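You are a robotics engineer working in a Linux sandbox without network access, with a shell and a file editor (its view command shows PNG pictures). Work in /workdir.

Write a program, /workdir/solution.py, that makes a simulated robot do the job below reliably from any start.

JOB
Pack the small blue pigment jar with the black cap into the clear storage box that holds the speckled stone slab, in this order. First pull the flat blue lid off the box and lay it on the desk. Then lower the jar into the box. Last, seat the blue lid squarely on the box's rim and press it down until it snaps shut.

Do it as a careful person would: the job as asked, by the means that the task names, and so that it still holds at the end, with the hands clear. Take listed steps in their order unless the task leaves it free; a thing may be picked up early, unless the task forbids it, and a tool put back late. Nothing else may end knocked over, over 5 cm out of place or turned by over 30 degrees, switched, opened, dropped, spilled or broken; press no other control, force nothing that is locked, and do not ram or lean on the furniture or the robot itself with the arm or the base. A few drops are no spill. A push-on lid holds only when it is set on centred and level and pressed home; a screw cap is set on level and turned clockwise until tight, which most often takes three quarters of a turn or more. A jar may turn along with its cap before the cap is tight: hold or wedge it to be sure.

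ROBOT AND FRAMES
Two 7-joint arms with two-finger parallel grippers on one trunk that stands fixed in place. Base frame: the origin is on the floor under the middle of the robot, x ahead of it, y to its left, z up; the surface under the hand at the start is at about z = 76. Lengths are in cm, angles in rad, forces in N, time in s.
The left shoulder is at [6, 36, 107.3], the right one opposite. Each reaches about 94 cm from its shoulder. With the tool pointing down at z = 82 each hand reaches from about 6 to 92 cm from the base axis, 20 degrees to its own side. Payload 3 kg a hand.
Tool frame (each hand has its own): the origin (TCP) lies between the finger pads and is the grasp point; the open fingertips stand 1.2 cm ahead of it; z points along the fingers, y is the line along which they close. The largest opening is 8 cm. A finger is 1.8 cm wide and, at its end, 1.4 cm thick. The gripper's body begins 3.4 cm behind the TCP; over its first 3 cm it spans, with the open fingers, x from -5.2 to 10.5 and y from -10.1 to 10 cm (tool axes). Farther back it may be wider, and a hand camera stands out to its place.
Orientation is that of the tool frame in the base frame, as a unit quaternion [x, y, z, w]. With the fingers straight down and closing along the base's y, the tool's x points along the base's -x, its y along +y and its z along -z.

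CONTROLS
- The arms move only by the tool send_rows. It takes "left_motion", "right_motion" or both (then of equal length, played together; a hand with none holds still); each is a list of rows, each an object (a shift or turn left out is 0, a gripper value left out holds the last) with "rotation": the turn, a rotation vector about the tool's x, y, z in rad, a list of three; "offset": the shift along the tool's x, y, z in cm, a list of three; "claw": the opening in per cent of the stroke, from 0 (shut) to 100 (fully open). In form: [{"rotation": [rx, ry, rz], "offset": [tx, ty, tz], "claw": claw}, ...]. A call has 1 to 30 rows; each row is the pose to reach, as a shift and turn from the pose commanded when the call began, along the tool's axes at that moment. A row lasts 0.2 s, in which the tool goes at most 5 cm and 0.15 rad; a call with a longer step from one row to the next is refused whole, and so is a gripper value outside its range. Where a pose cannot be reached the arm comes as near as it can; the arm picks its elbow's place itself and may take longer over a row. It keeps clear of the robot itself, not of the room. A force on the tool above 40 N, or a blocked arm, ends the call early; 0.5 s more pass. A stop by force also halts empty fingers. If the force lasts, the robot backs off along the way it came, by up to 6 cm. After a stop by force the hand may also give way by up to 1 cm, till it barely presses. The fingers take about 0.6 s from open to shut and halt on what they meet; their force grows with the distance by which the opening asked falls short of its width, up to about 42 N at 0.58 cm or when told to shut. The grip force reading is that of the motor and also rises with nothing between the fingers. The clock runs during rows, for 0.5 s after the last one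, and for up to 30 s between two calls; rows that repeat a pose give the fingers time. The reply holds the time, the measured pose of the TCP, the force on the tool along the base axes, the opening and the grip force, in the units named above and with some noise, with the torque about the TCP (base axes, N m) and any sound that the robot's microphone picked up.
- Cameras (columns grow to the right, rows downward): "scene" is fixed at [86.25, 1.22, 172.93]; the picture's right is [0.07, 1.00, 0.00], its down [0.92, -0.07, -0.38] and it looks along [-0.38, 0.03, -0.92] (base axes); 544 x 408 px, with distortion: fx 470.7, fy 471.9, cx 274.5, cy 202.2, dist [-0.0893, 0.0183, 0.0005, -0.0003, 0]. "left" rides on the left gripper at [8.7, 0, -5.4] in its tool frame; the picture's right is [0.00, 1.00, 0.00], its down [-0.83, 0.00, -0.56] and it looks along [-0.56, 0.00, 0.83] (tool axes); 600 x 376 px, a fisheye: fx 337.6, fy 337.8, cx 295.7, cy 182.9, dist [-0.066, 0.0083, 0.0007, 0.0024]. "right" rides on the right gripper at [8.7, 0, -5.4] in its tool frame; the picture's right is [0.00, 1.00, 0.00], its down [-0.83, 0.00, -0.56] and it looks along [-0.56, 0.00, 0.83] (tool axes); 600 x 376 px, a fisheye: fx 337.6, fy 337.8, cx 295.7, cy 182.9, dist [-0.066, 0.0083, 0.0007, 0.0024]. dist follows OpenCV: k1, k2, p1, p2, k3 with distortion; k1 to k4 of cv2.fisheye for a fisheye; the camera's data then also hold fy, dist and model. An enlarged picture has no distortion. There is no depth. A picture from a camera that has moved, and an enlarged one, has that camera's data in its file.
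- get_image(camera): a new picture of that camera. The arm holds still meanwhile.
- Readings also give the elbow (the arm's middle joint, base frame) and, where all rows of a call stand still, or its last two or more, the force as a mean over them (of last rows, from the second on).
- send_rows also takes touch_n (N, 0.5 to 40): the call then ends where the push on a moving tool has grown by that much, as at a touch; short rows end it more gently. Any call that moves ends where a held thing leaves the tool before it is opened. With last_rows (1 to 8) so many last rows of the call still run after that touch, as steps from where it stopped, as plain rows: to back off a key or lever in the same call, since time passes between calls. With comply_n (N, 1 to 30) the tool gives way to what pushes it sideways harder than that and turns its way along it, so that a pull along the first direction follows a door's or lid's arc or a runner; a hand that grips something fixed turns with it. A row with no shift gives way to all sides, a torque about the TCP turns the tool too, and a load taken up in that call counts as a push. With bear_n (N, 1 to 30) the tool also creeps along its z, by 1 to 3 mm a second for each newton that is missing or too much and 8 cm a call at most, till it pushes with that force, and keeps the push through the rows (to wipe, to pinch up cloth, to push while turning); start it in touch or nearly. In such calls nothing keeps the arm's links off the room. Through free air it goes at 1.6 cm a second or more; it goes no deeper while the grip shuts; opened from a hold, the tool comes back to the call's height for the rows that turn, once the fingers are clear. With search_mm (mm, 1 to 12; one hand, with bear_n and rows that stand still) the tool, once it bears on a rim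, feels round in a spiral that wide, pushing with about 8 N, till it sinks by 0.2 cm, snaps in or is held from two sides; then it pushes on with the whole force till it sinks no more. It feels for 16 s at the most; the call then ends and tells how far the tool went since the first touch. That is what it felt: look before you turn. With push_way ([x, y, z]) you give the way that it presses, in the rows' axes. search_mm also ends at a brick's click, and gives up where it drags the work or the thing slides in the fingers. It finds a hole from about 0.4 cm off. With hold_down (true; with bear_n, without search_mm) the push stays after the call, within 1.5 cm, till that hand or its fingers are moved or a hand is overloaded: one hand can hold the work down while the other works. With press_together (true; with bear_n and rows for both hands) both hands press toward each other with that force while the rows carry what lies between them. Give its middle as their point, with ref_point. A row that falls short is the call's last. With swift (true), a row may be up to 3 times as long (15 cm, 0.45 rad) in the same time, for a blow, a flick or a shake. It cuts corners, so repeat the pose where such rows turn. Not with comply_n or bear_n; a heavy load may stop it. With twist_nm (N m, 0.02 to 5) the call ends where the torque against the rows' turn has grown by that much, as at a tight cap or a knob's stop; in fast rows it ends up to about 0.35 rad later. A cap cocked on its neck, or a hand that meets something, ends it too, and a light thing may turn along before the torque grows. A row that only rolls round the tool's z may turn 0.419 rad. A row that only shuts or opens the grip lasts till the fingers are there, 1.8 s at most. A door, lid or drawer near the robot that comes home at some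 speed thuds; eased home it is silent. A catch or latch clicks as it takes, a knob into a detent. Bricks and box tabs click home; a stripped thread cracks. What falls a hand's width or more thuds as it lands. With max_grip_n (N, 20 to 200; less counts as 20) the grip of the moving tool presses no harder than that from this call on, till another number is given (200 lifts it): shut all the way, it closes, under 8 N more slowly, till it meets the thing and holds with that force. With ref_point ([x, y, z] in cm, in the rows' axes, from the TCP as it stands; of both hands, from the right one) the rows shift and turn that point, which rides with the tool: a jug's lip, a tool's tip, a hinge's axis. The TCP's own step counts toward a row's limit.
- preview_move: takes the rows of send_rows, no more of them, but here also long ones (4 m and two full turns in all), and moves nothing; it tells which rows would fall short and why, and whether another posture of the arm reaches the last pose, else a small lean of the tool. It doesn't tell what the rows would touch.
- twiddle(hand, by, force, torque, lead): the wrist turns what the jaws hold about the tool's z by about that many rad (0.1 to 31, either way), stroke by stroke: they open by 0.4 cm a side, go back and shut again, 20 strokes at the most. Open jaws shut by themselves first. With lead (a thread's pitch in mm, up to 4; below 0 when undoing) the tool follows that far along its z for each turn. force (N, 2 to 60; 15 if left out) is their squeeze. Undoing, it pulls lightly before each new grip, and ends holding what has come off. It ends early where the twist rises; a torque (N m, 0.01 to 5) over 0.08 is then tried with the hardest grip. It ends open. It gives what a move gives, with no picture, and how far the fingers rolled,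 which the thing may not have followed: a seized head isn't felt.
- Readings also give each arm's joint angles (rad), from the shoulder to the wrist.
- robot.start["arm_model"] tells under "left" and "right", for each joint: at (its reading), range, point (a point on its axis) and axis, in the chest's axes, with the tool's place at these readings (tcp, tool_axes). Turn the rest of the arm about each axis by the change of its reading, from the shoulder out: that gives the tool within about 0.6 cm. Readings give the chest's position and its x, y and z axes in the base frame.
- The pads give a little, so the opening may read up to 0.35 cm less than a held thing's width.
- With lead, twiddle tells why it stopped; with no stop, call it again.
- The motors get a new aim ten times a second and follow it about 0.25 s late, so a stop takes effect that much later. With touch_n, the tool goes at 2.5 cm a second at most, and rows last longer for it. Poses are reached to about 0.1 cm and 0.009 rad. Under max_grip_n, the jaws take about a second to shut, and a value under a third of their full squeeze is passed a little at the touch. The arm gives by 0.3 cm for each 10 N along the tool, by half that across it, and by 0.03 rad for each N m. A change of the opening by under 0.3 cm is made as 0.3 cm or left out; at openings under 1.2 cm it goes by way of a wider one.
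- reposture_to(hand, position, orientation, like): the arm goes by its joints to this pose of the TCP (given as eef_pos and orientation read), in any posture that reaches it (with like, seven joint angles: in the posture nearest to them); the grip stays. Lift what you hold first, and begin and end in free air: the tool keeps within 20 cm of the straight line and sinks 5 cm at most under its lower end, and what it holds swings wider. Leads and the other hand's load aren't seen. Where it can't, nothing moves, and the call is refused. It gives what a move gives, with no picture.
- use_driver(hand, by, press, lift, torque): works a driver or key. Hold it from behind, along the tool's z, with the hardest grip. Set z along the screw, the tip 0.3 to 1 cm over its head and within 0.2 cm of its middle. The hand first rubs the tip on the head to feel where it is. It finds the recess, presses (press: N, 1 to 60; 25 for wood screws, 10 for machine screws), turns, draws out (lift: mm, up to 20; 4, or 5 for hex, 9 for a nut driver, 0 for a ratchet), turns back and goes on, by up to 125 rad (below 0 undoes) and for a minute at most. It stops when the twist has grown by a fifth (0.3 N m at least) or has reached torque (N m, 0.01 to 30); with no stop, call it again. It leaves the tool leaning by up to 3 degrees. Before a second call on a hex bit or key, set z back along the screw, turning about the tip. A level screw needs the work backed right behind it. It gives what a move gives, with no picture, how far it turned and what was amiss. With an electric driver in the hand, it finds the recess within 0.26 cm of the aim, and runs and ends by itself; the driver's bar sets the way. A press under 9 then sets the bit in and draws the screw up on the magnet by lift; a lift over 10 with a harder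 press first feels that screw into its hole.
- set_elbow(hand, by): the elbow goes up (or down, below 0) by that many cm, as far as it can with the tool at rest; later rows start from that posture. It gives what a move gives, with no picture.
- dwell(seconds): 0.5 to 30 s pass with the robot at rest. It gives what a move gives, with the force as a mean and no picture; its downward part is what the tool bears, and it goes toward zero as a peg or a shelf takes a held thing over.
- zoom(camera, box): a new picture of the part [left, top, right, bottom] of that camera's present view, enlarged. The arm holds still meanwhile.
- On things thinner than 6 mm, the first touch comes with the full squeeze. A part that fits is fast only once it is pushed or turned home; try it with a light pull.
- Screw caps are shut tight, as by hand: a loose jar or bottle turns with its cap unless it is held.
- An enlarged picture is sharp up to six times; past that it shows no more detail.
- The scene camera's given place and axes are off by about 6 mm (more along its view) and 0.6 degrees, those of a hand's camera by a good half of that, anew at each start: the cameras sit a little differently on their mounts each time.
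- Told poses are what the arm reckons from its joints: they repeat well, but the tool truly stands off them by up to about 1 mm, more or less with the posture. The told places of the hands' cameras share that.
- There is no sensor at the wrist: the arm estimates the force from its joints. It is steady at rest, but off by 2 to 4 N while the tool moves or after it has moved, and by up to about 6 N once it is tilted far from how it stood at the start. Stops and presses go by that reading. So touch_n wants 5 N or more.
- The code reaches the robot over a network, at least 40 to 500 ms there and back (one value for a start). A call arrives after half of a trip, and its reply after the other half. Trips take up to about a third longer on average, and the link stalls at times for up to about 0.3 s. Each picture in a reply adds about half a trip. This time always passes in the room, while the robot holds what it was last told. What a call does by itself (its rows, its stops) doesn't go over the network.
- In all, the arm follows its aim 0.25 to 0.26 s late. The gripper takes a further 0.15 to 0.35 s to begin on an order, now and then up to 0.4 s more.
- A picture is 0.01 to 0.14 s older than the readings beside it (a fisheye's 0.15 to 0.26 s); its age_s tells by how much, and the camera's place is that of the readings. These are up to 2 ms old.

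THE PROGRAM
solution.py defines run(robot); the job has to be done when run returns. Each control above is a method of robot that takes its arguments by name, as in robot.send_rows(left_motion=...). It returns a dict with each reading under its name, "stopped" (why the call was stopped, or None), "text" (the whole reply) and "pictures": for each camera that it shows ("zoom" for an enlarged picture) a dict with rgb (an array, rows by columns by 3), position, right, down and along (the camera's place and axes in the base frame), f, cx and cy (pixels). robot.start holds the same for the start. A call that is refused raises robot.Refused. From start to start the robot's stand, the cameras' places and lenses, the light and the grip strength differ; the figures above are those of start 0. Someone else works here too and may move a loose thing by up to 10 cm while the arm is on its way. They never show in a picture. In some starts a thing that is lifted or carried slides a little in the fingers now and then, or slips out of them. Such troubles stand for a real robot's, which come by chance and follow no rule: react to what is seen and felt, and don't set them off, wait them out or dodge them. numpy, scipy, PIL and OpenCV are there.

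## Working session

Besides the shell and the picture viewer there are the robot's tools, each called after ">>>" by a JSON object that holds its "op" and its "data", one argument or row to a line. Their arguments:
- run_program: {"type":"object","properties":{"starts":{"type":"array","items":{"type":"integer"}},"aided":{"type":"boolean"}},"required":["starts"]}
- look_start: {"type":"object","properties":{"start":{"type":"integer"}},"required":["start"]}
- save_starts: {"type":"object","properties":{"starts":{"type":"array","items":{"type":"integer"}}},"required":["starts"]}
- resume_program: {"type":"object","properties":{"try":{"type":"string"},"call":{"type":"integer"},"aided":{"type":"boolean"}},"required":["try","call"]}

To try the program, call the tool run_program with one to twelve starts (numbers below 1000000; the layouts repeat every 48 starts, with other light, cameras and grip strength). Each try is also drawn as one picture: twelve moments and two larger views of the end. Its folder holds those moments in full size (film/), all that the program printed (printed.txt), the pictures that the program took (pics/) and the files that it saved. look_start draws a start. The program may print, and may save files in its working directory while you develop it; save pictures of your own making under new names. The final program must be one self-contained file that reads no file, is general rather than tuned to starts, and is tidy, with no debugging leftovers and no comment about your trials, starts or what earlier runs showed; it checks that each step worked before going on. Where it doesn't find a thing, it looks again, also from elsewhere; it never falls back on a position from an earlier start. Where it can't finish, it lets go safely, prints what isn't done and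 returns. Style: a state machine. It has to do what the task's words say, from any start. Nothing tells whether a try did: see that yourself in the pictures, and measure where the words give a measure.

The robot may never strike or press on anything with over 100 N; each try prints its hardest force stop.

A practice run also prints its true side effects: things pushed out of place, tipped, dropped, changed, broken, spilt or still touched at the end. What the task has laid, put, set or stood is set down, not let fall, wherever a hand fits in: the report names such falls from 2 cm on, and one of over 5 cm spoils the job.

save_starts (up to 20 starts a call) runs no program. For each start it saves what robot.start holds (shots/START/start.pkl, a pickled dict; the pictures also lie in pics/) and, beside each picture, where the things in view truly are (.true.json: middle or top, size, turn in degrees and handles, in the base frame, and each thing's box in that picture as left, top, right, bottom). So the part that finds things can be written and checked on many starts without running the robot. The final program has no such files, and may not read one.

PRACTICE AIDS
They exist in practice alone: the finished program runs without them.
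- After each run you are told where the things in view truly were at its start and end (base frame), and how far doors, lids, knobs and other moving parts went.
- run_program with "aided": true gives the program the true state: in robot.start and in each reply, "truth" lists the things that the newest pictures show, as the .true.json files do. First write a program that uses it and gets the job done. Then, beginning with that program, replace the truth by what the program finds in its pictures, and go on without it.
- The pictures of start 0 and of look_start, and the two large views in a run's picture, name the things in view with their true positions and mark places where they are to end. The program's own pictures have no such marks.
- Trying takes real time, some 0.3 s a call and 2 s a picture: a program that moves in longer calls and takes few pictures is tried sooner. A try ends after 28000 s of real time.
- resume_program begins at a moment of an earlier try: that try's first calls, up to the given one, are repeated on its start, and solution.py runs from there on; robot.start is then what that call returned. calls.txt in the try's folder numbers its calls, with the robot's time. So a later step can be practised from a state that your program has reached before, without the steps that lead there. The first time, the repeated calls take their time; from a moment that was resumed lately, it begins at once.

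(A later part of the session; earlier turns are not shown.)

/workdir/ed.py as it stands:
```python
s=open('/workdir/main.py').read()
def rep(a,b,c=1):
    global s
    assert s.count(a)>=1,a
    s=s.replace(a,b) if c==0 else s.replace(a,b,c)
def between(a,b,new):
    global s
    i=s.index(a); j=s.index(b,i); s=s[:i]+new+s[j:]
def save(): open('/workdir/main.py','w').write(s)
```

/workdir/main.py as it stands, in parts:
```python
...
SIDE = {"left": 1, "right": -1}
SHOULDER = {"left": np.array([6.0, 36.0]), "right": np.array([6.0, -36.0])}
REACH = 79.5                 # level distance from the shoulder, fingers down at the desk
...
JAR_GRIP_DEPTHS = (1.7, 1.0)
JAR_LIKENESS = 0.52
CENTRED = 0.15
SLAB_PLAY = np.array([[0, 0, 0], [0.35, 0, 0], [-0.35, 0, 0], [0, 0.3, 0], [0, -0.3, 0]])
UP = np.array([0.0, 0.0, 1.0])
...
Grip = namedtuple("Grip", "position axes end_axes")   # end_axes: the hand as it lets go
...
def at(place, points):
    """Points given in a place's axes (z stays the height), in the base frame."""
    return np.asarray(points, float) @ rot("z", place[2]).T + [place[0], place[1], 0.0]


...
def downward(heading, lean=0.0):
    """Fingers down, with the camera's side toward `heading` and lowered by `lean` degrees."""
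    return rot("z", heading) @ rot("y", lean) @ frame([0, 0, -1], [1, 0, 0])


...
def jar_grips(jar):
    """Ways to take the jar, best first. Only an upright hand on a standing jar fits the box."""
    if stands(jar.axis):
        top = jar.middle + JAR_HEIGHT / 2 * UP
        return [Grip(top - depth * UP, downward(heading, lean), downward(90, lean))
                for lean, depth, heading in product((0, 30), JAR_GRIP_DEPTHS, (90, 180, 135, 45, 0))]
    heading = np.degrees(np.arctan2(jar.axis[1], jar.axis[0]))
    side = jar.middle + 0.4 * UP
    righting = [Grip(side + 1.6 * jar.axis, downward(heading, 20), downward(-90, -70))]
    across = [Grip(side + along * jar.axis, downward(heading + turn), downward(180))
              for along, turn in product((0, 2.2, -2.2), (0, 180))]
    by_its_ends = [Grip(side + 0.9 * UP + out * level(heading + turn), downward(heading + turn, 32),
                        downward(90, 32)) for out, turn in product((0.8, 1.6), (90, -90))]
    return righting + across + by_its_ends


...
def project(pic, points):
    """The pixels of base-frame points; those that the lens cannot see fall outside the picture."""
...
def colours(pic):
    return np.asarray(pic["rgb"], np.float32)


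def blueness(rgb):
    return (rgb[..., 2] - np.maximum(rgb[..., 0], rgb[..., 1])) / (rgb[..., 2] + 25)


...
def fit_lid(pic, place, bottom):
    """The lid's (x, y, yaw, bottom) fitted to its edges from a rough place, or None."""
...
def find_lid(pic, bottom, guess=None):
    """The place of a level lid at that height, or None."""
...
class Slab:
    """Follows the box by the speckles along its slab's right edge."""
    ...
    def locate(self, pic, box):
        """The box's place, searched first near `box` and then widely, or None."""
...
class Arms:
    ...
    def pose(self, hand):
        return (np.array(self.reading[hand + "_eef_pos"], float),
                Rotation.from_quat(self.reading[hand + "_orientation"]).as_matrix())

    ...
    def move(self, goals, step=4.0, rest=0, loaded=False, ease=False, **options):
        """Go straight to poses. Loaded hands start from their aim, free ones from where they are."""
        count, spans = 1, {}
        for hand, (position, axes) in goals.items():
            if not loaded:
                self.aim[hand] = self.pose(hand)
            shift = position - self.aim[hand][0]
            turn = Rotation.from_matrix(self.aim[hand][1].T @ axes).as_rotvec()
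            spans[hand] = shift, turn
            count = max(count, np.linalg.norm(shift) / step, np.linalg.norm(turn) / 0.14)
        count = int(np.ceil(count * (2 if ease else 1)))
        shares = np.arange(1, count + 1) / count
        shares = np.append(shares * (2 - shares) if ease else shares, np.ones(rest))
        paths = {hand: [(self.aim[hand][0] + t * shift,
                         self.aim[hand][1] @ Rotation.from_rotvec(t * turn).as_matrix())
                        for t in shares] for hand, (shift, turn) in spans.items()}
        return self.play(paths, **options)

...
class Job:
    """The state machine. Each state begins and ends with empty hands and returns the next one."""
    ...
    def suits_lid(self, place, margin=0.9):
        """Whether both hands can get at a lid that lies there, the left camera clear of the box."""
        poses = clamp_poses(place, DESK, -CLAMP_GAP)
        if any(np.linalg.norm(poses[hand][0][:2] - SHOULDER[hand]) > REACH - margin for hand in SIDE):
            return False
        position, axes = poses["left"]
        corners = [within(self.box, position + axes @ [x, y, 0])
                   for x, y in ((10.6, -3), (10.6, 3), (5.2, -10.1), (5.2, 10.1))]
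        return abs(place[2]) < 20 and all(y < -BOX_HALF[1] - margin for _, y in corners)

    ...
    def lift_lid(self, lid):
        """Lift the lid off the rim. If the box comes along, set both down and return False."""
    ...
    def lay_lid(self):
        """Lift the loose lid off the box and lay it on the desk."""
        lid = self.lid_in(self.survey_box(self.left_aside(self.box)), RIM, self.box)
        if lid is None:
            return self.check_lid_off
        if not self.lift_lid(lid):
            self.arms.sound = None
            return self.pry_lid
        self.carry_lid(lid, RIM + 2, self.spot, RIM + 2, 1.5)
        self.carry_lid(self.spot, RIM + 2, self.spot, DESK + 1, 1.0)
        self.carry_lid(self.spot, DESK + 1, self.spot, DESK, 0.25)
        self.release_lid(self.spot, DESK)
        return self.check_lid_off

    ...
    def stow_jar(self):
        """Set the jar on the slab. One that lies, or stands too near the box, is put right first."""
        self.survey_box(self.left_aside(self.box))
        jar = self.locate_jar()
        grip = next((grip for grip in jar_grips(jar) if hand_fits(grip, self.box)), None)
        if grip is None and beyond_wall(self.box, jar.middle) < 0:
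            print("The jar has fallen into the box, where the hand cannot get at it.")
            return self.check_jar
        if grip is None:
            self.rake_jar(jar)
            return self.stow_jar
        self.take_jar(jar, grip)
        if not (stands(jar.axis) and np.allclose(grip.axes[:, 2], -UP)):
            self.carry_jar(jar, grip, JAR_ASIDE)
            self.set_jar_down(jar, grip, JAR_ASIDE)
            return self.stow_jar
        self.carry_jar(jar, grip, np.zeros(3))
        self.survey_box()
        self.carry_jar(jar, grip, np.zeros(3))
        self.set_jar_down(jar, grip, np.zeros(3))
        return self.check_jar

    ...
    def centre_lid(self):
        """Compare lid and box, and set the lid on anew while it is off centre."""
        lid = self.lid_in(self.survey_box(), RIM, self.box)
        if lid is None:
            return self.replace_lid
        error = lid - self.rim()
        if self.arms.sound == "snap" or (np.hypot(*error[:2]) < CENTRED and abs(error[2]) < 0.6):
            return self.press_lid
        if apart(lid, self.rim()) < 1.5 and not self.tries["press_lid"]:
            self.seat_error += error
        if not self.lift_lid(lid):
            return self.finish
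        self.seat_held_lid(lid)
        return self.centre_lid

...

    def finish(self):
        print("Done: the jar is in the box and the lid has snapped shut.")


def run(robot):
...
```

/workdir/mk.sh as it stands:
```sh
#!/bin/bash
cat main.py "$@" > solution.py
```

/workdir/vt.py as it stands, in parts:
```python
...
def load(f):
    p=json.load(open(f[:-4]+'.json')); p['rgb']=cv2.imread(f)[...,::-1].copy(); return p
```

```bash
cd /workdir && cat > e7.py <<'EOF'
from ed import *
rep('''        return [Grip(top - depth * UP, downward(heading, lean), downward(90, lean))
                for lean, depth, heading in product((0, 30), JAR_GRIP_DEPTHS, (90, 180, 135, 45, 0))]
''','''        choices = product((0, 30), JAR_GRIP_DEPTHS, (90, 180, 135, 45, 0))
        return [Grip(top - depth * UP, downward(heading, lean), downward(90, lean))
                for lean, depth, heading in choices]
''')
rep('"""Go straight to poses. Loaded hands start from their aim, free ones from where they are."""',
    '"""Go straight to poses. Loaded hands start from their aim, free ones from their pose."""')
rep('''        if any(np.linalg.norm(poses[hand][0][:2] - SHOULDER[hand]) > REACH - margin for hand in SIDE):
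            return False
''','''        stretch = max(np.linalg.norm(poses[hand][0][:2] - SHOULDER[hand]) for hand in SIDE)
        if stretch > REACH - margin:
            return False
''')
rep('"""Set the jar on the slab. One that lies, or stands too near the box, is put right first."""',
    '"""Set the jar on the slab. If it lies, or stands too near the box, put it right first."""')
rep('''        if not self.lift_lid(lid):
            return self.finish
''','''        if not self.lift_lid(lid):
            return self.finish if self.tries["press_lid"] else self.press_lid
''')
rep('''    def finish(self):
        print("Done: the jar is in the box and the lid has snapped shut.")
''','''    def finish(self):
        """The last state: the lid has been heard to snap, or holds fast on the box."""
        print("Done: the jar is in the box and the lid is shut.")
''')
save()
EOF
python3 e7.py && awk 'length>100{print FILENAME": "FNR": "length}' main.py; python3 -m pyflakes main.py 2>/dev/null; ./mk.sh dev.py
```

```text
(no output)
```

>>> {"op": "run_program", "data": {
  "starts": [15,16,17],
  "aided": true
}}

```text
start 15: the program ran to its end; ended at 231 s after 116 calls; force stops 0; side effects: none; picture: runs/034_start15/film.png
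truly, at the start (base frame, cm): clear storage box middle [65.0, 0.0, 81.6], turned -90.0 degrees; lapis jar middle [68.0, 25.0, 79.7], turned -90.0 degrees; storage box lid middle [65.0, 0.0, 87.9], turned -90.0 degrees; ink slab middle [65.0, 0.0, 77.0], turned 0.0 degrees
truly, at the end (base frame, cm): clear storage box middle [65.1, -0.1, 81.6], turned -90.0 degrees; lapis jar middle [65.2, -0.3, 81.3], turned -90.0 degrees; storage box lid middle [65.1, -0.1, 87.9], turned -90.0 degrees; ink slab middle [65.1, -0.1, 77.0], turned 0.0 degrees; leaflet middle [83.2, -4.0, 76.0], its own corners [[78.0, 3.5, 76.0], [77.9, -11.5, 76.0], [88.4, -11.5, 76.0], [88.4, 3.5, 76.0]], 100% lying open; price list middle [83.2, 30.0, 76.0], its own corners [[77.7, 37.3, 76.0], [78.2, 22.3, 76.0], [88.7, 22.7, 76.0], [88.2, 37.7, 76.0]], 100% lying open; certificate middle [83.2, 13.0, 76.0], turned -92.0 degrees; letter scale switch middle [92.1, 28.3, 79.3], slid to 0.0 (shut 0.0, open 1.4); padded envelope middle [83.4, -22.0, 76.4], turned -87.0 degrees; tare key middle [92.3, 16.5, 78.9], slid to -0.0 (shut 0.0, open 0.3); blunt pencil middle [78.5, 49.8, 76.4], turned 1.0 degrees; hole punch lever middle [99.6, 3.0, 82.6], turned to -0.0 degrees (shut 0.0, open 20.0); blunt pencil middle [80.5, 49.8, 76.4], turned 1.0 degrees; adder plus key middle [93.9, 37.5, 79.5], slid to -0.0 (shut 0.0, open 0.3); blunt pencil middle [82.5, 49.8, 76.4], turned 0.0 degrees; adder equals key middle [93.9, 40.5, 79.5], slid to -0.0 (shut 0.0, open 0.3)
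truly, parts that move: seal embosser lever turns from 0 (shut) to 20 (open) degrees: -0 at the start, -0 to -0 on the way, -0 at the end; hole punch lever turns from 0 (shut) to 20 (open) degrees: -0 at the start, -0 to -0 on the way, -0 at the end; desk card drawer slides from 0 (shut) to 360 (open) mm: 0 at the start, 0 to 0 on the way, 0 at the end; letter scale switch slides from 0 (shut) to 14 (open) mm: 0 at the start, 0 to 0 on the way, 0 at the end; tare key slides from 0 (shut) to 3 (open) mm: -0 at the start, -0 to -0 on the way, -0 at the end; desk stamp drawer slides from 0 (shut) to 360 (open) mm: 0 at the start, 0 to 0 on the way, 0 at the end; adder plus key slides from 0 (shut) to 3 (open) mm: -0 at the start, -0 to -0 on the way, -0 at the end; adder equals key slides from 0 (shut) to 3 (open) mm: -0 at the start, -0 to -0 on the way, -0 at the end

find_box@0 err [ 0.05 -0.07 -0.16] cam [-0.06  0.55  0.  ] 
pry_lid@14 <heard: pop> F [  2.5 -15.   -4.2] spot [ -0.5  -31.25   0.16] 
lay_lid@39 lid-box [-0.02 -0.03 -0.35] true [0. 0. 0.] sq13 {L 65.1 -0.2 89.8 0 0} stays True {L 64.6 -31.3 76.7 0 0} 
stow_jar@78 jarerr [-0.05  0.02  0.05] U grip h90 lean0 gap5.21 {J 65.2 -0.2 93.3 0 0} <stopped in row 13 touch> {J 65.1 -0.3 81.3 0 0} 
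replace_lid@131 sq13 
centre_lid@170 {L 65.1 -0.2 88.1 0 0} lid-box [ 0.07 -0.03 -0.67] true [-0.1  0.   0. ] sq13 {L 65.3 -0.2 89.9 -1 0} stays True 
centre_lid@193 {L 65.1 -0.1 88.1 1 0} lid-box [ 0.   -0.    0.79] true [0. 0. 1.] sq14 {L 65.2 -0.2 89.8 1 0} stays True 
centre_lid@215 {L 65.1 -0.1 88.1 0 0} lid-box [0.   0.01 0.08] true [0. 0. 0.] 
press_lid@217 <heard: snap> F [-5.9 -2.  18. ] Done: the jar is in the box and the lid is shut.

start 16: the program ran to its end; ended at 156 s after 94 calls; force stops 0; side effects: none; picture: runs/034_start16/film.png
truly, at the start (base frame, cm): clear storage box middle [60.0, 0.0, 81.6], turned -90.0 degrees; lapis jar middle [63.0, 25.0, 79.7], turned -90.0 degrees; storage box lid middle [60.0, 0.0, 87.9], turned -90.0 degrees; padded envelope middle [78.4, -22.0, 76.4], turned -87.0 degrees; ink slab middle [60.0, 0.0, 77.0], turned 0.0 degrees; leaflet middle [78.2, -4.0, 76.0], its own corners [[73.0, 3.5, 76.0], [72.9, -11.5, 76.0], [83.4, -11.5, 76.0], [83.4, 3.5, 76.0]], 100% lying open; ink pad middle [78.0, -37.0, 76.7], turned -90.0 degrees; seal embosser lever middle [99.0, -15.5, 88.5], turned to -0.0 degrees (shut 0.0, open 20.0); price list middle [78.2, 30.0, 76.0], its own corners [[72.7, 37.3, 76.0], [73.2, 22.3, 76.0], [83.7, 22.7, 76.0], [83.2, 37.7, 76.0]], 100% lying open
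truly, at the end (base frame, cm): clear storage box middle [60.1, 0.0, 81.6], turned -90.0 degrees; lapis jar middle [53.9, 4.1, 81.3], turned -92.0 degrees; storage box lid middle [60.1, 0.0, 87.9], turned -90.0 degrees; ink slab middle [60.1, 0.0, 77.0], turned 0.0 degrees; leaflet middle [78.2, -4.0, 76.0], its own corners [[73.0, 3.5, 76.0], [72.9, -11.5, 76.0], [83.4, -11.5, 76.0], [83.4, 3.5, 76.0]], 100% lying open; price list middle [78.2, 30.0, 76.0], its own corners [[72.7, 37.3, 76.0], [73.2, 22.3, 76.0], [83.7, 22.7, 76.0], [83.2, 37.7, 76.0]], 100% lying open; certificate middle [78.2, 13.0, 76.0], turned -92.0 degrees; letter scale switch middle [87.1, 28.3, 79.3], slid to 0.0 (shut 0.0, open 1.4); padded envelope middle [78.4, -22.0, 76.4], turned -87.0 degrees; tare key middle [87.3, 16.5, 78.9], slid to -0.0 (shut 0.0, open 0.3); blunt pencil middle [73.5, 49.8, 76.4], turned 1.0 degrees; desk stamp drawer middle [69.1, 26.6, 65.0], slid to 0.0 (shut 0.0, open 36.0); hole punch lever middle [94.6, 3.0, 82.6], turned to -0.0 degrees (shut 0.0, open 20.0); blunt pencil middle [75.5, 49.8, 76.4], turned 1.0 degrees; adder plus key middle [88.9, 37.5, 79.5], slid to -0.0 (shut 0.0, open 0.3); blunt pencil middle [77.5, 49.8, 76.4], turned 0.0 degrees
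truly, parts that move: seal embosser lever turns from 0 (shut) to 20 (open) degrees: -0 at the start, -0 to -0 on the way, -0 at the end; desk card drawer slides from 0 (shut) to 360 (open) mm: 0 at the start, 0 to 0 on the way, 0 at the end; tare key slides from 0 (shut) to 3 (open) mm: -0 at the start, -0 to -0 on the way, -0 at the end; letter scale switch slides from 0 (shut) to 14 (open) mm: 0 at the start, 0 to 0 on the way, 0 at the end; desk stamp drawer slides from 0 (shut) to 360 (open) mm: 0 at the start, 0 to 0 on the way, 0 at the end; hole punch lever turns from 0 (shut) to 20 (open) degrees: -0 at the start, -0 to -0 on the way, -0 at the end; adder plus key slides from 0 (shut) to 3 (open) mm: -0 at the start, -0 to -0 on the way, -0 at the end; adder equals key slides from 0 (shut) to 3 (open) mm: -0 at the start, -0 to -0 on the way, -0 at the end

find_box@0 err [-0.02  0.01 -0.14] cam [0.28 0.06 0.  ] 
pry_lid@12 <heard: pop> F [  0.9 -18.   -0.3] spot [ -0.5  -31.25   0.14] 
lay_lid@34 lid-box [-0.01 -0.05 -0.21] true [-0.1  0.   0. ] sq16 {L 60.1 -0.1 89.8 0 0} stays True {L 59.3 -31.2 76.7 0 0} 
stow_jar@66 jarerr [ 0.08 -0.01  0.05] U grip h90 lean0 gap5.20 {J 60 0.1 93.4 0 0} <stopped in row 12 touch> {J 60 0.1 81.3 0 0} 
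replace_lid@110 sq16 
centre_lid@143 {J 53.9 4.1 81.3 -2 0} {L 60 0 88.1 0 0} lid-box [-0.03  0.01 -0.14] true [-0.1  0.   0. ] 
press_lid@145 <heard: snap> F [-4.5 -3.2 19.9] Done: the jar is in the box and the lid is shut.

start 17: the program ran to its end; ended at 172 s after 92 calls; force stops 0; side effects: none; picture: runs/034_start17/film.png
truly, at the start (base frame, cm): clear storage box middle [55.0, 5.0, 81.6], turned -90.0 degrees; lapis jar middle [58.0, 30.0, 79.7], turned -90.0 degrees; storage box lid middle [55.0, 5.0, 87.9], turned -90.0 degrees; padded envelope middle [73.4, -17.0, 76.4], turned -87.0 degrees; seal embosser lever middle [94.0, -10.5, 88.5], turned to -0.0 degrees (shut 0.0, open 20.0); leaflet middle [73.2, 1.0, 76.0], its own corners [[68.0, 8.5, 76.0], [67.9, -6.5, 76.0], [78.4, -6.5, 76.0], [78.4, 8.5, 76.0]], 100% lying open; ink pad middle [73.0, -32.0, 76.7], turned -90.0 degrees; ink slab middle [55.0, 5.0, 77.0], turned 0.0 degrees; rubber stamp middle [71.0, -43.0, 79.7], turned -90.0 degrees; hole punch lever middle [89.6, 8.0, 82.6], turned to -0.0 degrees (shut 0.0, open 20.0); rubber stamp middle [77.0, -43.0, 79.7], turned -90.0 degrees; seal embosser middle [94.0, -10.5, 80.9], turned -90.0 degrees
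truly, at the end (base frame, cm): clear storage box middle [55.1, 5.0, 81.6], turned -90.0 degrees; lapis jar middle [55.1, 4.9, 81.3], turned -90.0 degrees; storage box lid middle [55.1, 5.0, 87.9], turned -90.0 degrees; ink slab middle [55.1, 5.0, 77.0], turned 0.0 degrees; leaflet middle [73.2, 1.0, 76.0], its own corners [[68.0, 8.5, 76.0], [67.9, -6.5, 76.0], [78.4, -6.5, 76.0], [78.4, 8.5, 76.0]], 100% lying open; price list middle [73.2, 35.0, 76.0], its own corners [[67.7, 42.3, 76.0], [68.2, 27.3, 76.0], [78.7, 27.7, 76.0], [78.2, 42.7, 76.0]], 100% lying open; certificate middle [73.2, 18.0, 76.0], turned -92.0 degrees; letter scale switch middle [82.1, 33.3, 79.3], slid to 0.0 (shut 0.0, open 1.4); tare key middle [82.3, 21.5, 78.9], slid to -0.0 (shut 0.0, open 0.3); padded envelope middle [73.4, -17.0, 76.4], turned -87.0 degrees; desk stamp drawer middle [64.1, 31.6, 65.0], slid to 0.0 (shut 0.0, open 36.0); blunt pencil middle [68.5, 54.8, 76.4], turned 1.0 degrees; hole punch lever middle [89.6, 8.0, 82.6], turned to -0.0 degrees (shut 0.0, open 20.0); blunt pencil middle [70.5, 54.8, 76.4], turned 1.0 degrees; adder plus key middle [84.0, 42.5, 79.5], slid to -0.0 (shut 0.0, open 0.3); blunt pencil middle [72.5, 54.8, 76.4], turned 0.0 degrees
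truly, parts that move: seal embosser lever turns from 0 (shut) to 20 (open) degrees: -0 at the start, -0 to -0 on the way, -0 at the end; hole punch lever turns from 0 (shut) to 20 (open) degrees: -0 at the start, -0 to -0 on the way, -0 at the end; desk card drawer slides from 0 (shut) to 360 (open) mm: 0 at the start, 0 to 0 on the way, 0 at the end; tare key slides from 0 (shut) to 3 (open) mm: -0 at the start, -0 to -0 on the way, -0 at the end; letter scale switch slides from 0 (shut) to 14 (open) mm: 0 at the start, 0 to 0 on the way, 0 at the end; desk stamp drawer slides from 0 (shut) to 360 (open) mm: 0 at the start, 0 to 0 on the way, 0 at the end; adder plus key slides from 0 (shut) to 3 (open) mm: -0 at the start, -0 to -0 on the way, -0 at the end; adder equals key slides from 0 (shut) to 3 (open) mm: -0 at the start, -0 to -0 on the way, -0 at the end

find_box@0 err [ 0.04  0.01 -0.22] cam [0.38 0.31 0.  ] 
pry_lid@13 <heard: pop> F [  1.2 -21.5  -3.3] spot [ -0.5  -31.25   0.22] 
lay_lid@38 lid-box [-0.   -0.05 -0.3 ] true [0. 0. 0.] sq17 {L 55.1 4.9 89.8 0 0} stays True {L 54.4 -26.2 76.7 0 0} 
stow_jar@74 jarerr [-0.06  0.04  0.05] U grip h90 lean0 gap5.18 {J 55.1 4.9 93.4 0 0} <stopped in row 13 touch> {J 55.1 4.9 81.3 0 0} 
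replace_lid@121 sq18 
centre_lid@158 {L 55.1 5 88.1 0 0} lid-box [-0.02  0.05 -0.42] true [0. 0. 0.] 
press_lid@160 <heard: snap> F [-5.7 -9.  20.3] Done: the jar is in the box and the lid is shut.
```

View /workdir/runs/034_start16/film.png

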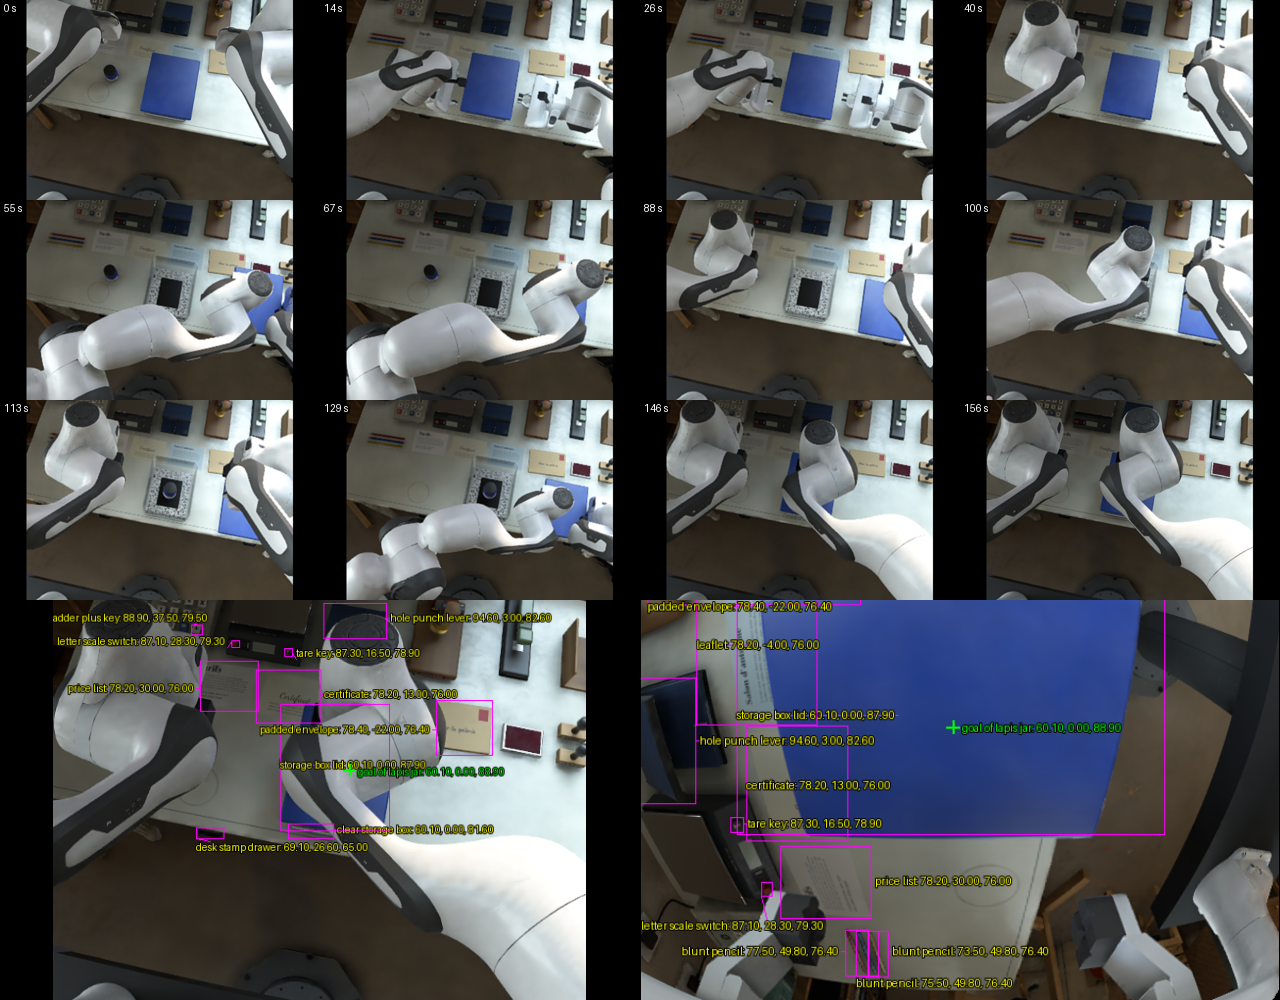

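```bash
cd /workdir && ls runs/034_start16 runs/034_start16/pics | head -80; sed -n 58,96p runs/034_start16/calls.txt | cut -c1-150
```

```text
runs/034_start16:
calls.txt
film
film.png
pics
printed.txt
solution.py

runs/034_start16/pics:
000_left.json
000_left.png
000_right.json
000_right.png
000_scene.json
000_scene.png
001_right.json
001_right.png
003_zoom.json
003_zoom.png
008_right.json
008_right.png
011_right.json
011_right.png
026_right.json
026_right.png
030_zoom.json
030_zoom.png
033_right.json
033_right.png
038_right.json
038_right.png
049_zoom.json
049_zoom.png
053_zoom.json
053_zoom.png
056_left.json
056_left.png
057_right.json
057_right.png
059_left.json
059_left.png
061_left.json
061_left.png
065_left.json
065_left.png
076_zoom.json
076_zoom.png
084_left.json
084_left.png
087_zoom.json
087_zoom.png
090_zoom.json
090_zoom.png
095_right.json
095_right.png
107_zoom.json
107_zoom.png
58 96.0 s send_rows
59 98.7 s send_rows
60 100.5 s send_rows
61 100.6 s zoom
62 101.6 s send_rows
63 103.2 s send_rows
64 106.2 s send_rows
65 108.0 s send_rows
66 109.3 s send_rows
67 110.5 s send_rows
68 110.6 s get_image
69 112.9 s send_rows
70 112.9 s zoom
71 115.7 s send_rows
72 117.3 s send_rows
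73 117.3 s zoom
74 118.6 s send_rows
75 121.4 s send_rows
76 125.1 s send_rows
77 125.1 s get_image
78 127.5 s send_rows
79 129.2 s send_rows
80 132.8 s send_rows
81 132.9 s preview_move
82 137.8 s send_rows
83 140.0 s send_rows
84 141.6 s send_rows
85 142.8 s send_rows
86 144.6 s send_rows
87 144.6 s zoom
88 146.5 s send_rows
89 148.6 s send_rows
90 150.6 s send_rows
91 151.8 s send_rows
92 152.9 s send_rows
93 154.5 s send_rows
94 155.7 s send_rows
```

```bash
cd /workdir/runs/034_start16 && ls film && python3 -c "
from PIL import Image
import glob
fs=sorted(glob.glob('film/*'))
ims=[Image.open(f).convert('RGB').resize((500,375)) for f in ['pics/084_left.png','pics/087_zoom.png',fs[8],fs[9],'pics/095_right.png','pics/107_zoom.png']]
W=Image.new('RGB',(1500,750))
for i,m in enumerate(ims): W.paste(m,((i%3)*500,(i//3)*375))
W.save('/tmp/m16.png')"
```

```text
00_0s.png
01_14s.png
02_26s.png
03_40s.png
04_55s.png
05_67s.png
06_88s.png
07_100s.png
08_113s.png
09_129s.png
10_146s.png
11_156s.png
```

View /tmp/m16.png

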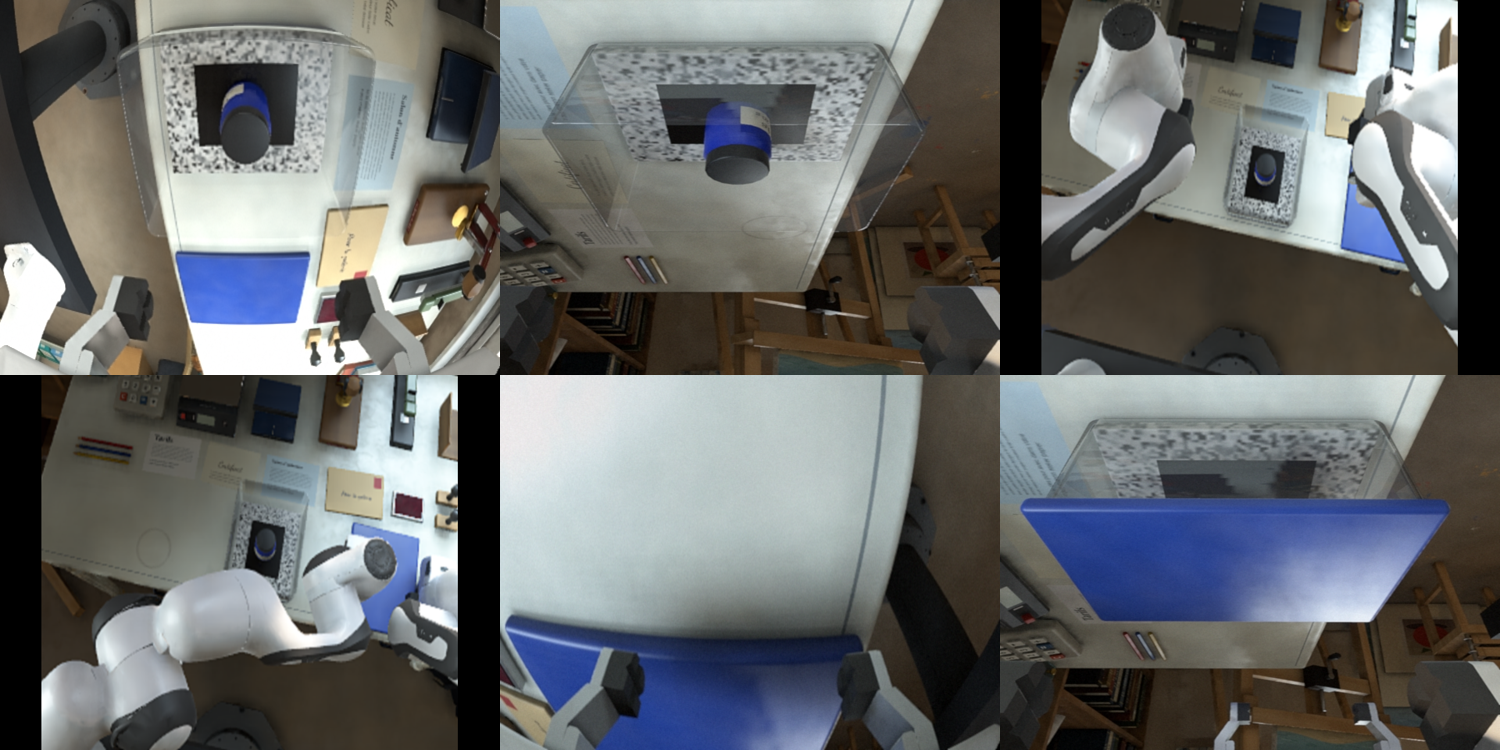

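```bash
cd /workdir && cat vt.py | head -30; cat runs/034_start16/pics/107_zoom.json | head -c 600; echo; cat runs/034_start16/pics/038_right.json | head -c 600
```

```text
import json,glob,cv2,numpy as np,sys,time,pickle
import main as M
def load(f):
    p=json.load(open(f[:-4]+'.json')); p['rgb']=cv2.imread(f)[...,::-1].copy(); return p
{"position": [60.06, -27.17, 105.6], "right": [-1.0, -0.0038, -0.001], "down": [-0.0031, 0.5896, 0.8077], "along": [-0.0025, 0.8077, -0.5896], "f": 558.2, "cx": 289.3, "cy": 282.8, "age_s": 0.202}
{"position": [54.98, -18.75, 95.8], "right": [-1.0, 0.0067, 0.0062], "down": [0.0089, 0.8377, 0.546], "along": [-0.0015, 0.5461, -0.8378], "f": 337.6, "cx": 295.7, "cy": 182.9, "fy": 337.8, "dist": [-0.066, 0.0083, 0.0007, 0.0024], "model": "fisheye", "age_s": 0.211}
```

```bash
cd /workdir && cat > t8.py <<'EOF'
from vt import *
np.set_printoptions(precision=2,suppress=True)
d='runs/034_start16/pics/'
p0=load(d+'003_zoom.png'); first=M.fit_lid(p0,np.array([60.,0,0]),M.RIM); box=first[:3]
slab=M.Slab(p0,box)
def paint(p,x,y):
    q=dict(p); im=p['rgb'].copy(); a=np.linspace(0,6.28,40)
    def hull(r,z0,z1):
        P=np.vstack([np.c_[x+r*np.cos(a),y+r*np.sin(a),np.full(40,z)] for z in (z0,z1)])
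        return cv2.convexHull(M.project(p,P).astype(np.int32))
    cv2.fillConvexPoly(im,hull(2.6,77.6,83.2),(45,55,130)); cv2.fillConvexPoly(im,hull(2.35,83.4,85.1),(50,50,55))
    return q,im
for f,lidz in (('107_zoom',M.RIM+.2),('038_right',M.RIM+2)):
    p=load(d+f+'.png'); ref=slab.locate(p,box); refl=M.find_lid(p,M.RIM,box) if 'zoom' in f else None
    print(f,ref,refl)
    L=M.at(box,[[sx*11.55,sy*9.3,z] for sx in(-1,1) for sy in(-1,1) for z in (lidz,lidz+1.4)])
    px=M.project(p,L); px=px[px[:,0]>-900]
    m=np.zeros(p['rgb'].shape[:2],np.uint8)
    m[(M.blueness(M.colours(p))>0.17)]=1; m=cv2.dilate(cv2.morphologyEx(m,cv2.MORPH_OPEN,np.ones((5,5))),np.ones((2,2)))
    for x in (-7,-3,0,4,7):
        for y in (-5.5,-4,-2):
            q,im=paint(p,box[0]+x,box[1]+y); im[m>0]=p['rgb'][m>0]; q['rgb']=im
            s=slab.locate(q,box); l=M.find_lid(q,M.RIM,box) if refl is not None else None
            print(x,y,None if s is None else s-ref, None if l is None else l-refl)
            if (x,y)==(0,-4): cv2.imwrite('/tmp/p_%s.png'%f,im[...,::-1])
EOF
python3 t8.py
```

```text
107_zoom [60.33  0.1   0.07] [60.3   0.12 -0.07]
-7 -5.5 [ 0.02  0.   -0.08] [ 0. -0. -0.]
-7 -4 [ 0. -0.  0.] [-0.  0.  0.]
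-7 -2 [-0.   -0.    0.05] [0. 0. 0.]
-3 -5.5 [ 0.01  0.   -0.03] [-0.    0.01 -0.01]
-3 -4 [-0.   -0.    0.02] [-0.    0.01 -0.  ]
-3 -2 [ 0.   -0.    0.02] [ 0.    0.01 -0.01]
0 -5.5 [-0.   -0.   -0.02] [-0.  0. -0.]
0 -4 [ 0.01 -0.   -0.02] [-0.  0. -0.]
0 -2 [ 0. -0. -0.] [-0.  0. -0.]
4 -5.5 [ 0.   -0.   -0.05] [ 0. -0. -0.]
4 -4 [ 0.   -0.   -0.04] [-0. -0. -0.]
4 -2 [ 0.   -0.   -0.03] [-0.    0.01  0.01]
7 -5.5 [-0.01  0.    0.05] [ 0.   -0.   -0.01]
7 -4 [ 0.01 -0.   -0.08] [-0.   -0.   -0.01]
7 -2 [-0.01  0.    0.04] [-0.   -0.01 -0.01]
038_right [60.39  0.08  0.02] None
-7 -5.5 [ 0. -0.  0.] None
-7 -4 [-0.   -0.    0.03] None
-7 -2 [-0.   -0.    0.04] None
-3 -5.5 [-0.    0.    0.02] None
-3 -4 [-0.01 -0.    0.03] None
-3 -2 [-0.   -0.    0.02] None
0 -5.5 [0.   0.   0.01] None
0 -4 [ 0.   -0.   -0.01] None
0 -2 [ 0.   -0.   -0.01] None
4 -5.5 [ 0.  0. -0.] None
4 -4 [ 0.   -0.   -0.03] None
4 -2 [ 0.01 -0.   -0.05] None
7 -5.5 [ 0.01 -0.   -0.07] None
7 -4 [ 0.01 -0.   -0.08] None
7 -2 [ 0.   -0.   -0.02] None
```

```bash
cd /workdir && for f in runs/0{2,3}*/printed.txt; do n=$(grep -c '^centre_lid' $f); if [ $n -gt 0 ]; then echo -n "$(dirname $f | cut -c6-): "; grep '^centre_lid' $f | grep -o 'lid-box \[[^]]*\]' | cut -c9- | tr '\n' ' '; echo; fi; done
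```

```text
021_start0: [0.09 0.01 0.62] [ 0.07 -0.02 -0.28] 
021_start1: [ 0.01  0.02 -0.03] 
022_start10: [ 0.    0.02 -0.5 ] 
022_start11: [ 0.12  0.02 -0.25] 
022_start12: [-0.04  0.03 -0.37] 
022_start4: [-0.01  0.02 -0.4 ] 
022_start5: [-0.02  0.   -0.33] 
022_start6: [ 0.17 -0.12  0.28] [-0.03 -0.01  0.1 ] 
022_start7: [ 0.   -0.03 -0.07] 
022_start9: [-0.06 -0.02  0.2 ] 
030_start13: [ 0.07 -0.03  0.08] 
030_start14: [ 0.14 -0.17 -0.3 ] [-0.02  0.03  0.27] 
030_start2: [-0.01 -0.01 -0.1 ] 
030_start3: [ 0.12  0.05 -0.07] 
030_start7: [ 0.03 -0.05 -0.59] 
030_start8: [ 0.1  -0.02 -0.26] 
034_start15: [ 0.07 -0.03 -0.67] [ 0.   -0.    0.79] [0.   0.01 0.08] 
034_start16: [-0.03  0.01 -0.14] 
034_start17: [-0.02  0.05 -0.42] 
```

```bash
cd /workdir && cat > e8.py <<'EOF'
from ed import *
rep('''CENTRED = 0.15
''','''CENTRED = 0.15               # the lid is pressed only when it lies this near the rim's middle
SQUARE = 1.0                 # and within this many degrees of its yaw
''')
rep('''        if self.arms.sound == "snap" or (np.hypot(*error[:2]) < CENTRED and abs(error[2]) < 0.6):
''','''        seated = np.hypot(*error[:2]) < CENTRED and abs(error[2]) < SQUARE
        if seated or self.arms.sound == "snap":
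''')
save()
EOF
python3 e8.py
cat > x5.py <<'EOF'

PRY_PUSHES=(-0.6,)+PRY_PUSHES[:3]
SQUARE=3.0
_cj=Job.check_jar
def check_jar(self):
    r=_cj(self)
    self.seat_error=np.array([0,0,1.6]); self.spot=self.spot+[-3,-3,0]
    real=self.suits_lid; n=[0]
    def fake(p,margin=0.9):
        n[0]+=1
        return n[0]>1 and real(p,margin)
    self.suits_lid=fake
    return r
Job.check_jar=check_jar
EOF
cat > x6.py <<'EOF'

_cj=Job.check_jar
def check_jar(self):
    r=_cj(self)
    loc=self.slab.locate; off=np.array([-0.6,0,0])
    def fake(pic,box):
        s=loc(pic,box-off)
        return None if s is None else s+off
    self.slab.locate=fake
    return r
Job.check_jar=check_jar
EOF
./mk.sh dev.py x5.py
```

```text
(no output)
```

>>> {"op": "run_program", "data": {
  "starts": [18],
  "aided": true
}}

```text
start 18: the program ran to its end; ended at 209 s after 127 calls; force stops 0; side effects: none; picture: runs/035_start18/film.png
truly, at the start (base frame, cm): clear storage box middle [65.0, 5.0, 81.6], turned -90.0 degrees; lapis jar middle [68.0, 30.0, 79.7], turned -90.0 degrees; storage box lid middle [65.0, 5.0, 87.9], turned -90.0 degrees; ink slab middle [65.0, 5.0, 77.0], turned 0.0 degrees; padded envelope middle [83.4, -17.0, 76.4], turned -87.0 degrees; leaflet middle [83.2, 1.0, 76.0], its own corners [[78.0, 8.5, 76.0], [77.9, -6.5, 76.0], [88.4, -6.5, 76.0], [88.4, 8.5, 76.0]], 100% lying open; ink pad middle [83.0, -32.0, 76.7], turned -90.0 degrees; seal embosser lever middle [104.0, -10.5, 88.5], turned to -0.0 degrees (shut 0.0, open 20.0)
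truly, at the end (base frame, cm): clear storage box middle [65.1, 4.9, 81.6], turned -89.0 degrees; lapis jar middle [65.1, 5.0, 81.3], turned -90.0 degrees; storage box lid middle [65.1, 4.9, 87.9], turned -91.0 degrees; ink slab middle [65.1, 5.0, 77.0], turned 1.0 degrees; leaflet middle [83.2, 1.0, 76.0], its own corners [[78.0, 8.5, 76.0], [77.9, -6.5, 76.0], [88.4, -6.5, 76.0], [88.4, 8.5, 76.0]], 100% lying open; price list middle [83.2, 35.0, 76.0], its own corners [[77.7, 42.3, 76.0], [78.2, 27.3, 76.0], [88.7, 27.7, 76.0], [88.2, 42.7, 76.0]], 100% lying open; certificate middle [83.2, 18.0, 76.0], turned -92.0 degrees; letter scale switch middle [92.1, 33.3, 79.3], slid to 0.0 (shut 0.0, open 1.4); padded envelope middle [83.4, -17.0, 76.4], turned -87.0 degrees; tare key middle [92.3, 21.5, 78.9], slid to -0.0 (shut 0.0, open 0.3); blunt pencil middle [78.5, 54.8, 76.4], turned 1.0 degrees; hole punch lever middle [99.6, 8.0, 82.6], turned to -0.0 degrees (shut 0.0, open 20.0); blunt pencil middle [80.5, 54.8, 76.4], turned 1.0 degrees; adder plus key middle [94.0, 42.5, 79.5], slid to -0.0 (shut 0.0, open 0.3); blunt pencil middle [82.5, 54.8, 76.4], turned 0.0 degrees; adder equals key middle [94.0, 45.5, 79.5], slid to -0.0 (shut 0.0, open 0.3)
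truly, parts that move: seal embosser lever turns from 0 (shut) to 20 (open) degrees: -0 at the start, -0 to -0 on the way, -0 at the end; letter scale switch slides from 0 (shut) to 14 (open) mm: 0 at the start, 0 to 0 on the way, 0 at the end; tare key slides from 0 (shut) to 3 (open) mm: -0 at the start, -0 to -0 on the way, -0 at the end; hole punch lever turns from 0 (shut) to 20 (open) degrees: -0 at the start, -0 to -0 on the way, -0 at the end; adder plus key slides from 0 (shut) to 3 (open) mm: -0 at the start, -0 to -0 on the way, -0 at the end; desk card drawer slides from 0 (shut) to 360 (open) mm: 0 at the start, 0 to 0 on the way, 0 at the end; desk stamp drawer slides from 0 (shut) to 360 (open) mm: 0 at the start, 0 to 0 on the way, 0 at the end; adder equals key slides from 0 (shut) to 3 (open) mm: -0 at the start, -0 to -0 on the way, -0 at the end

find_box@0 err [-0.06 -0.08  0.12] cam [-0.09 -0.18  0.  ] 
pry_lid@12 
pry_lid@32 lid-box [-0.   -0.02 -0.  ] true [0. 0. 0.] <heard: pop> F [  0.  -14.2  -3.2] spot [ -0.5  -31.25  -0.2 ] 
lay_lid@68 lid-box [-0.01 -0.04 -0.64] true [ 0.  -0.1 -1. ] sq15 {L 65.2 4.9 89.8 0 0} stays True {L 64.6 -26.2 76.7 0 0} 
stow_jar@100 jarerr [-0.   -0.09  0.05] U grip h90 lean0 gap5.20 {J 65.1 5 93.4 1 0} <stopped in row 13 touch> {J 65.1 5 81.3 0 0} 
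replace_lid@144 
slide_lid@150 
replace_lid@160 {L 61.6 -29.3 76.7 0 0} sq17 
centre_lid@194 {L 65.1 4.9 88.1 -1 0} lid-box [ 0.   -0.03 -1.56] true [ 0.  0. -2.] 
press_lid@196 <heard: snap> F [-4.1 -3.2 17.4] Done: the jar is in the box and the lid is shut.
```

```bash
cd /workdir && ./mk.sh dev.py x6.py
```

```text
(no output)
```

>>> {"op": "run_program", "data": {
  "starts": [19],
  "aided": true
}}

```text
start 19: the program ran to its end; ended at 192 s after 120 calls; force stops 0; side effects: none; picture: runs/036_start19/film.png
truly, at the start (base frame, cm): clear storage box middle [60.0, 5.0, 81.6], turned -90.0 degrees; lapis jar middle [63.0, 30.0, 79.7], turned -90.0 degrees; storage box lid middle [60.0, 5.0, 87.9], turned -90.0 degrees; ink slab middle [60.0, 5.0, 77.0], turned 0.0 degrees; padded envelope middle [78.4, -17.0, 76.4], turned -87.0 degrees
truly, at the end (base frame, cm): clear storage box middle [60.0, 5.1, 81.6], turned -90.0 degrees; lapis jar middle [66.6, 4.1, 81.3], turned -85.0 degrees; storage box lid middle [60.0, 5.1, 87.9], turned -90.0 degrees; ink slab middle [60.2, 5.1, 77.0], turned 0.0 degrees; leaflet middle [78.2, 1.0, 76.0], its own corners [[72.9, 8.5, 76.0], [73.0, -6.5, 76.0], [83.5, -6.5, 76.0], [83.4, 8.5, 76.0]], 100% lying open; price list middle [78.2, 35.0, 76.0], its own corners [[72.7, 42.3, 76.0], [73.2, 27.3, 76.0], [83.7, 27.7, 76.0], [83.2, 42.7, 76.0]], 100% lying open; certificate middle [78.2, 18.0, 76.0], turned -92.0 degrees; letter scale switch middle [87.1, 33.3, 79.3], slid to 0.0 (shut 0.0, open 1.4); padded envelope middle [78.4, -17.0, 76.4], turned -87.0 degrees; tare key middle [87.3, 21.5, 78.9], slid to -0.0 (shut 0.0, open 0.3); blunt pencil middle [73.5, 54.8, 76.4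], turned 1.0 degrees; hole punch lever middle [94.6, 8.0, 82.6], turned to -0.0 degrees (shut 0.0, open 20.0); blunt pencil middle [75.5, 54.8, 76.4], turned 1.0 degrees; adder plus key middle [88.9, 42.5, 79.5], slid to -0.0 (shut 0.0, open 0.3); blunt pencil middle [77.5, 54.8, 76.4], turned 0.0 degrees; adder equals key middle [88.9, 45.5, 79.5], slid to -0.0 (shut 0.0, open 0.3)
truly, parts that move: seal embosser lever turns from 0 (shut) to 20 (open) degrees: -0 at the start, -0 to -0 on the way, -0 at the end; desk card drawer slides from 0 (shut) to 360 (open) mm: 0 at the start, 0 to 0 on the way, 0 at the end; letter scale switch slides from 0 (shut) to 14 (open) mm: 0 at the start, 0 to 0 on the way, 0 at the end; tare key slides from 0 (shut) to 3 (open) mm: -0 at the start, -0 to -0 on the way, -0 at the end; desk stamp drawer slides from 0 (shut) to 360 (open) mm: 0 at the start, 0 to 0 on the way, 0 at the end; hole punch lever turns from 0 (shut) to 20 (open) degrees: -0 at the start, -0 to -0 on the way, -0 at the end; adder plus key slides from 0 (shut) to 3 (open) mm: -0 at the start, -0 to -0 on the way, -0 at the end; adder equals key slides from 0 (shut) to 3 (open) mm: -0 at the start, -0 to -0 on the way, -0 at the end

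find_box@0 err [-0.05  0.01  0.  ] cam [ 0.04 -0.33  0.  ] 
pry_lid@12 <heard: pop> F [ -0.3 -19.2  -0.2] spot [ -0.5  -31.25  -0.  ] 
lay_lid@34 lid-box [-0.01 -0.06 -0.35] true [0. 0. 0.] sq14 {L 60.1 5 89.8 0 0} stays True {L 59.5 -26.3 76.7 0 0} 
stow_jar@65 jarerr [ 0.03 -0.05  0.05] U grip h90 lean0 gap5.21 {J 60 5 93.5 0 0} <stopped in row 13 touch> {J 59.9 5 81.3 0 0} 
replace_lid@110 sq15 
centre_lid@141 {J 66.5 4 81.3 5 0} {L 59.5 5 87.9 0 0} lid-box [0.03 0.05 0.13] true [-0.6  0.   0. ] 
press_lid@143 
centre_lid@158 lid-box [0.01 0.04 0.13] true [-0.6  0.   0. ] sq14 {L 59.6 5.1 89.7 0 0} stays True 
centre_lid@176 {L 59.9 5.1 88.1 0 0} lid-box [ 0.39  0.01 -0.1 ] true [0.  0.1 0. ] 
press_lid@178 <heard: snap> F [-3.6 -2.9 20.4] Done: the jar is in the box and the lid is shut.
```

```bash
cd /workdir && ./mk.sh && cmp main.py solution.py && grep -n -i "truth\|open(\|debug\|import" solution.py
```

```text
11:import re
12:from collections import Counter, namedtuple
13:from itertools import chain, product
15:import cv2
16:import numpy as np
17:from scipy.optimize import least_squares
18:from scipy.spatial.transform import Rotation
```

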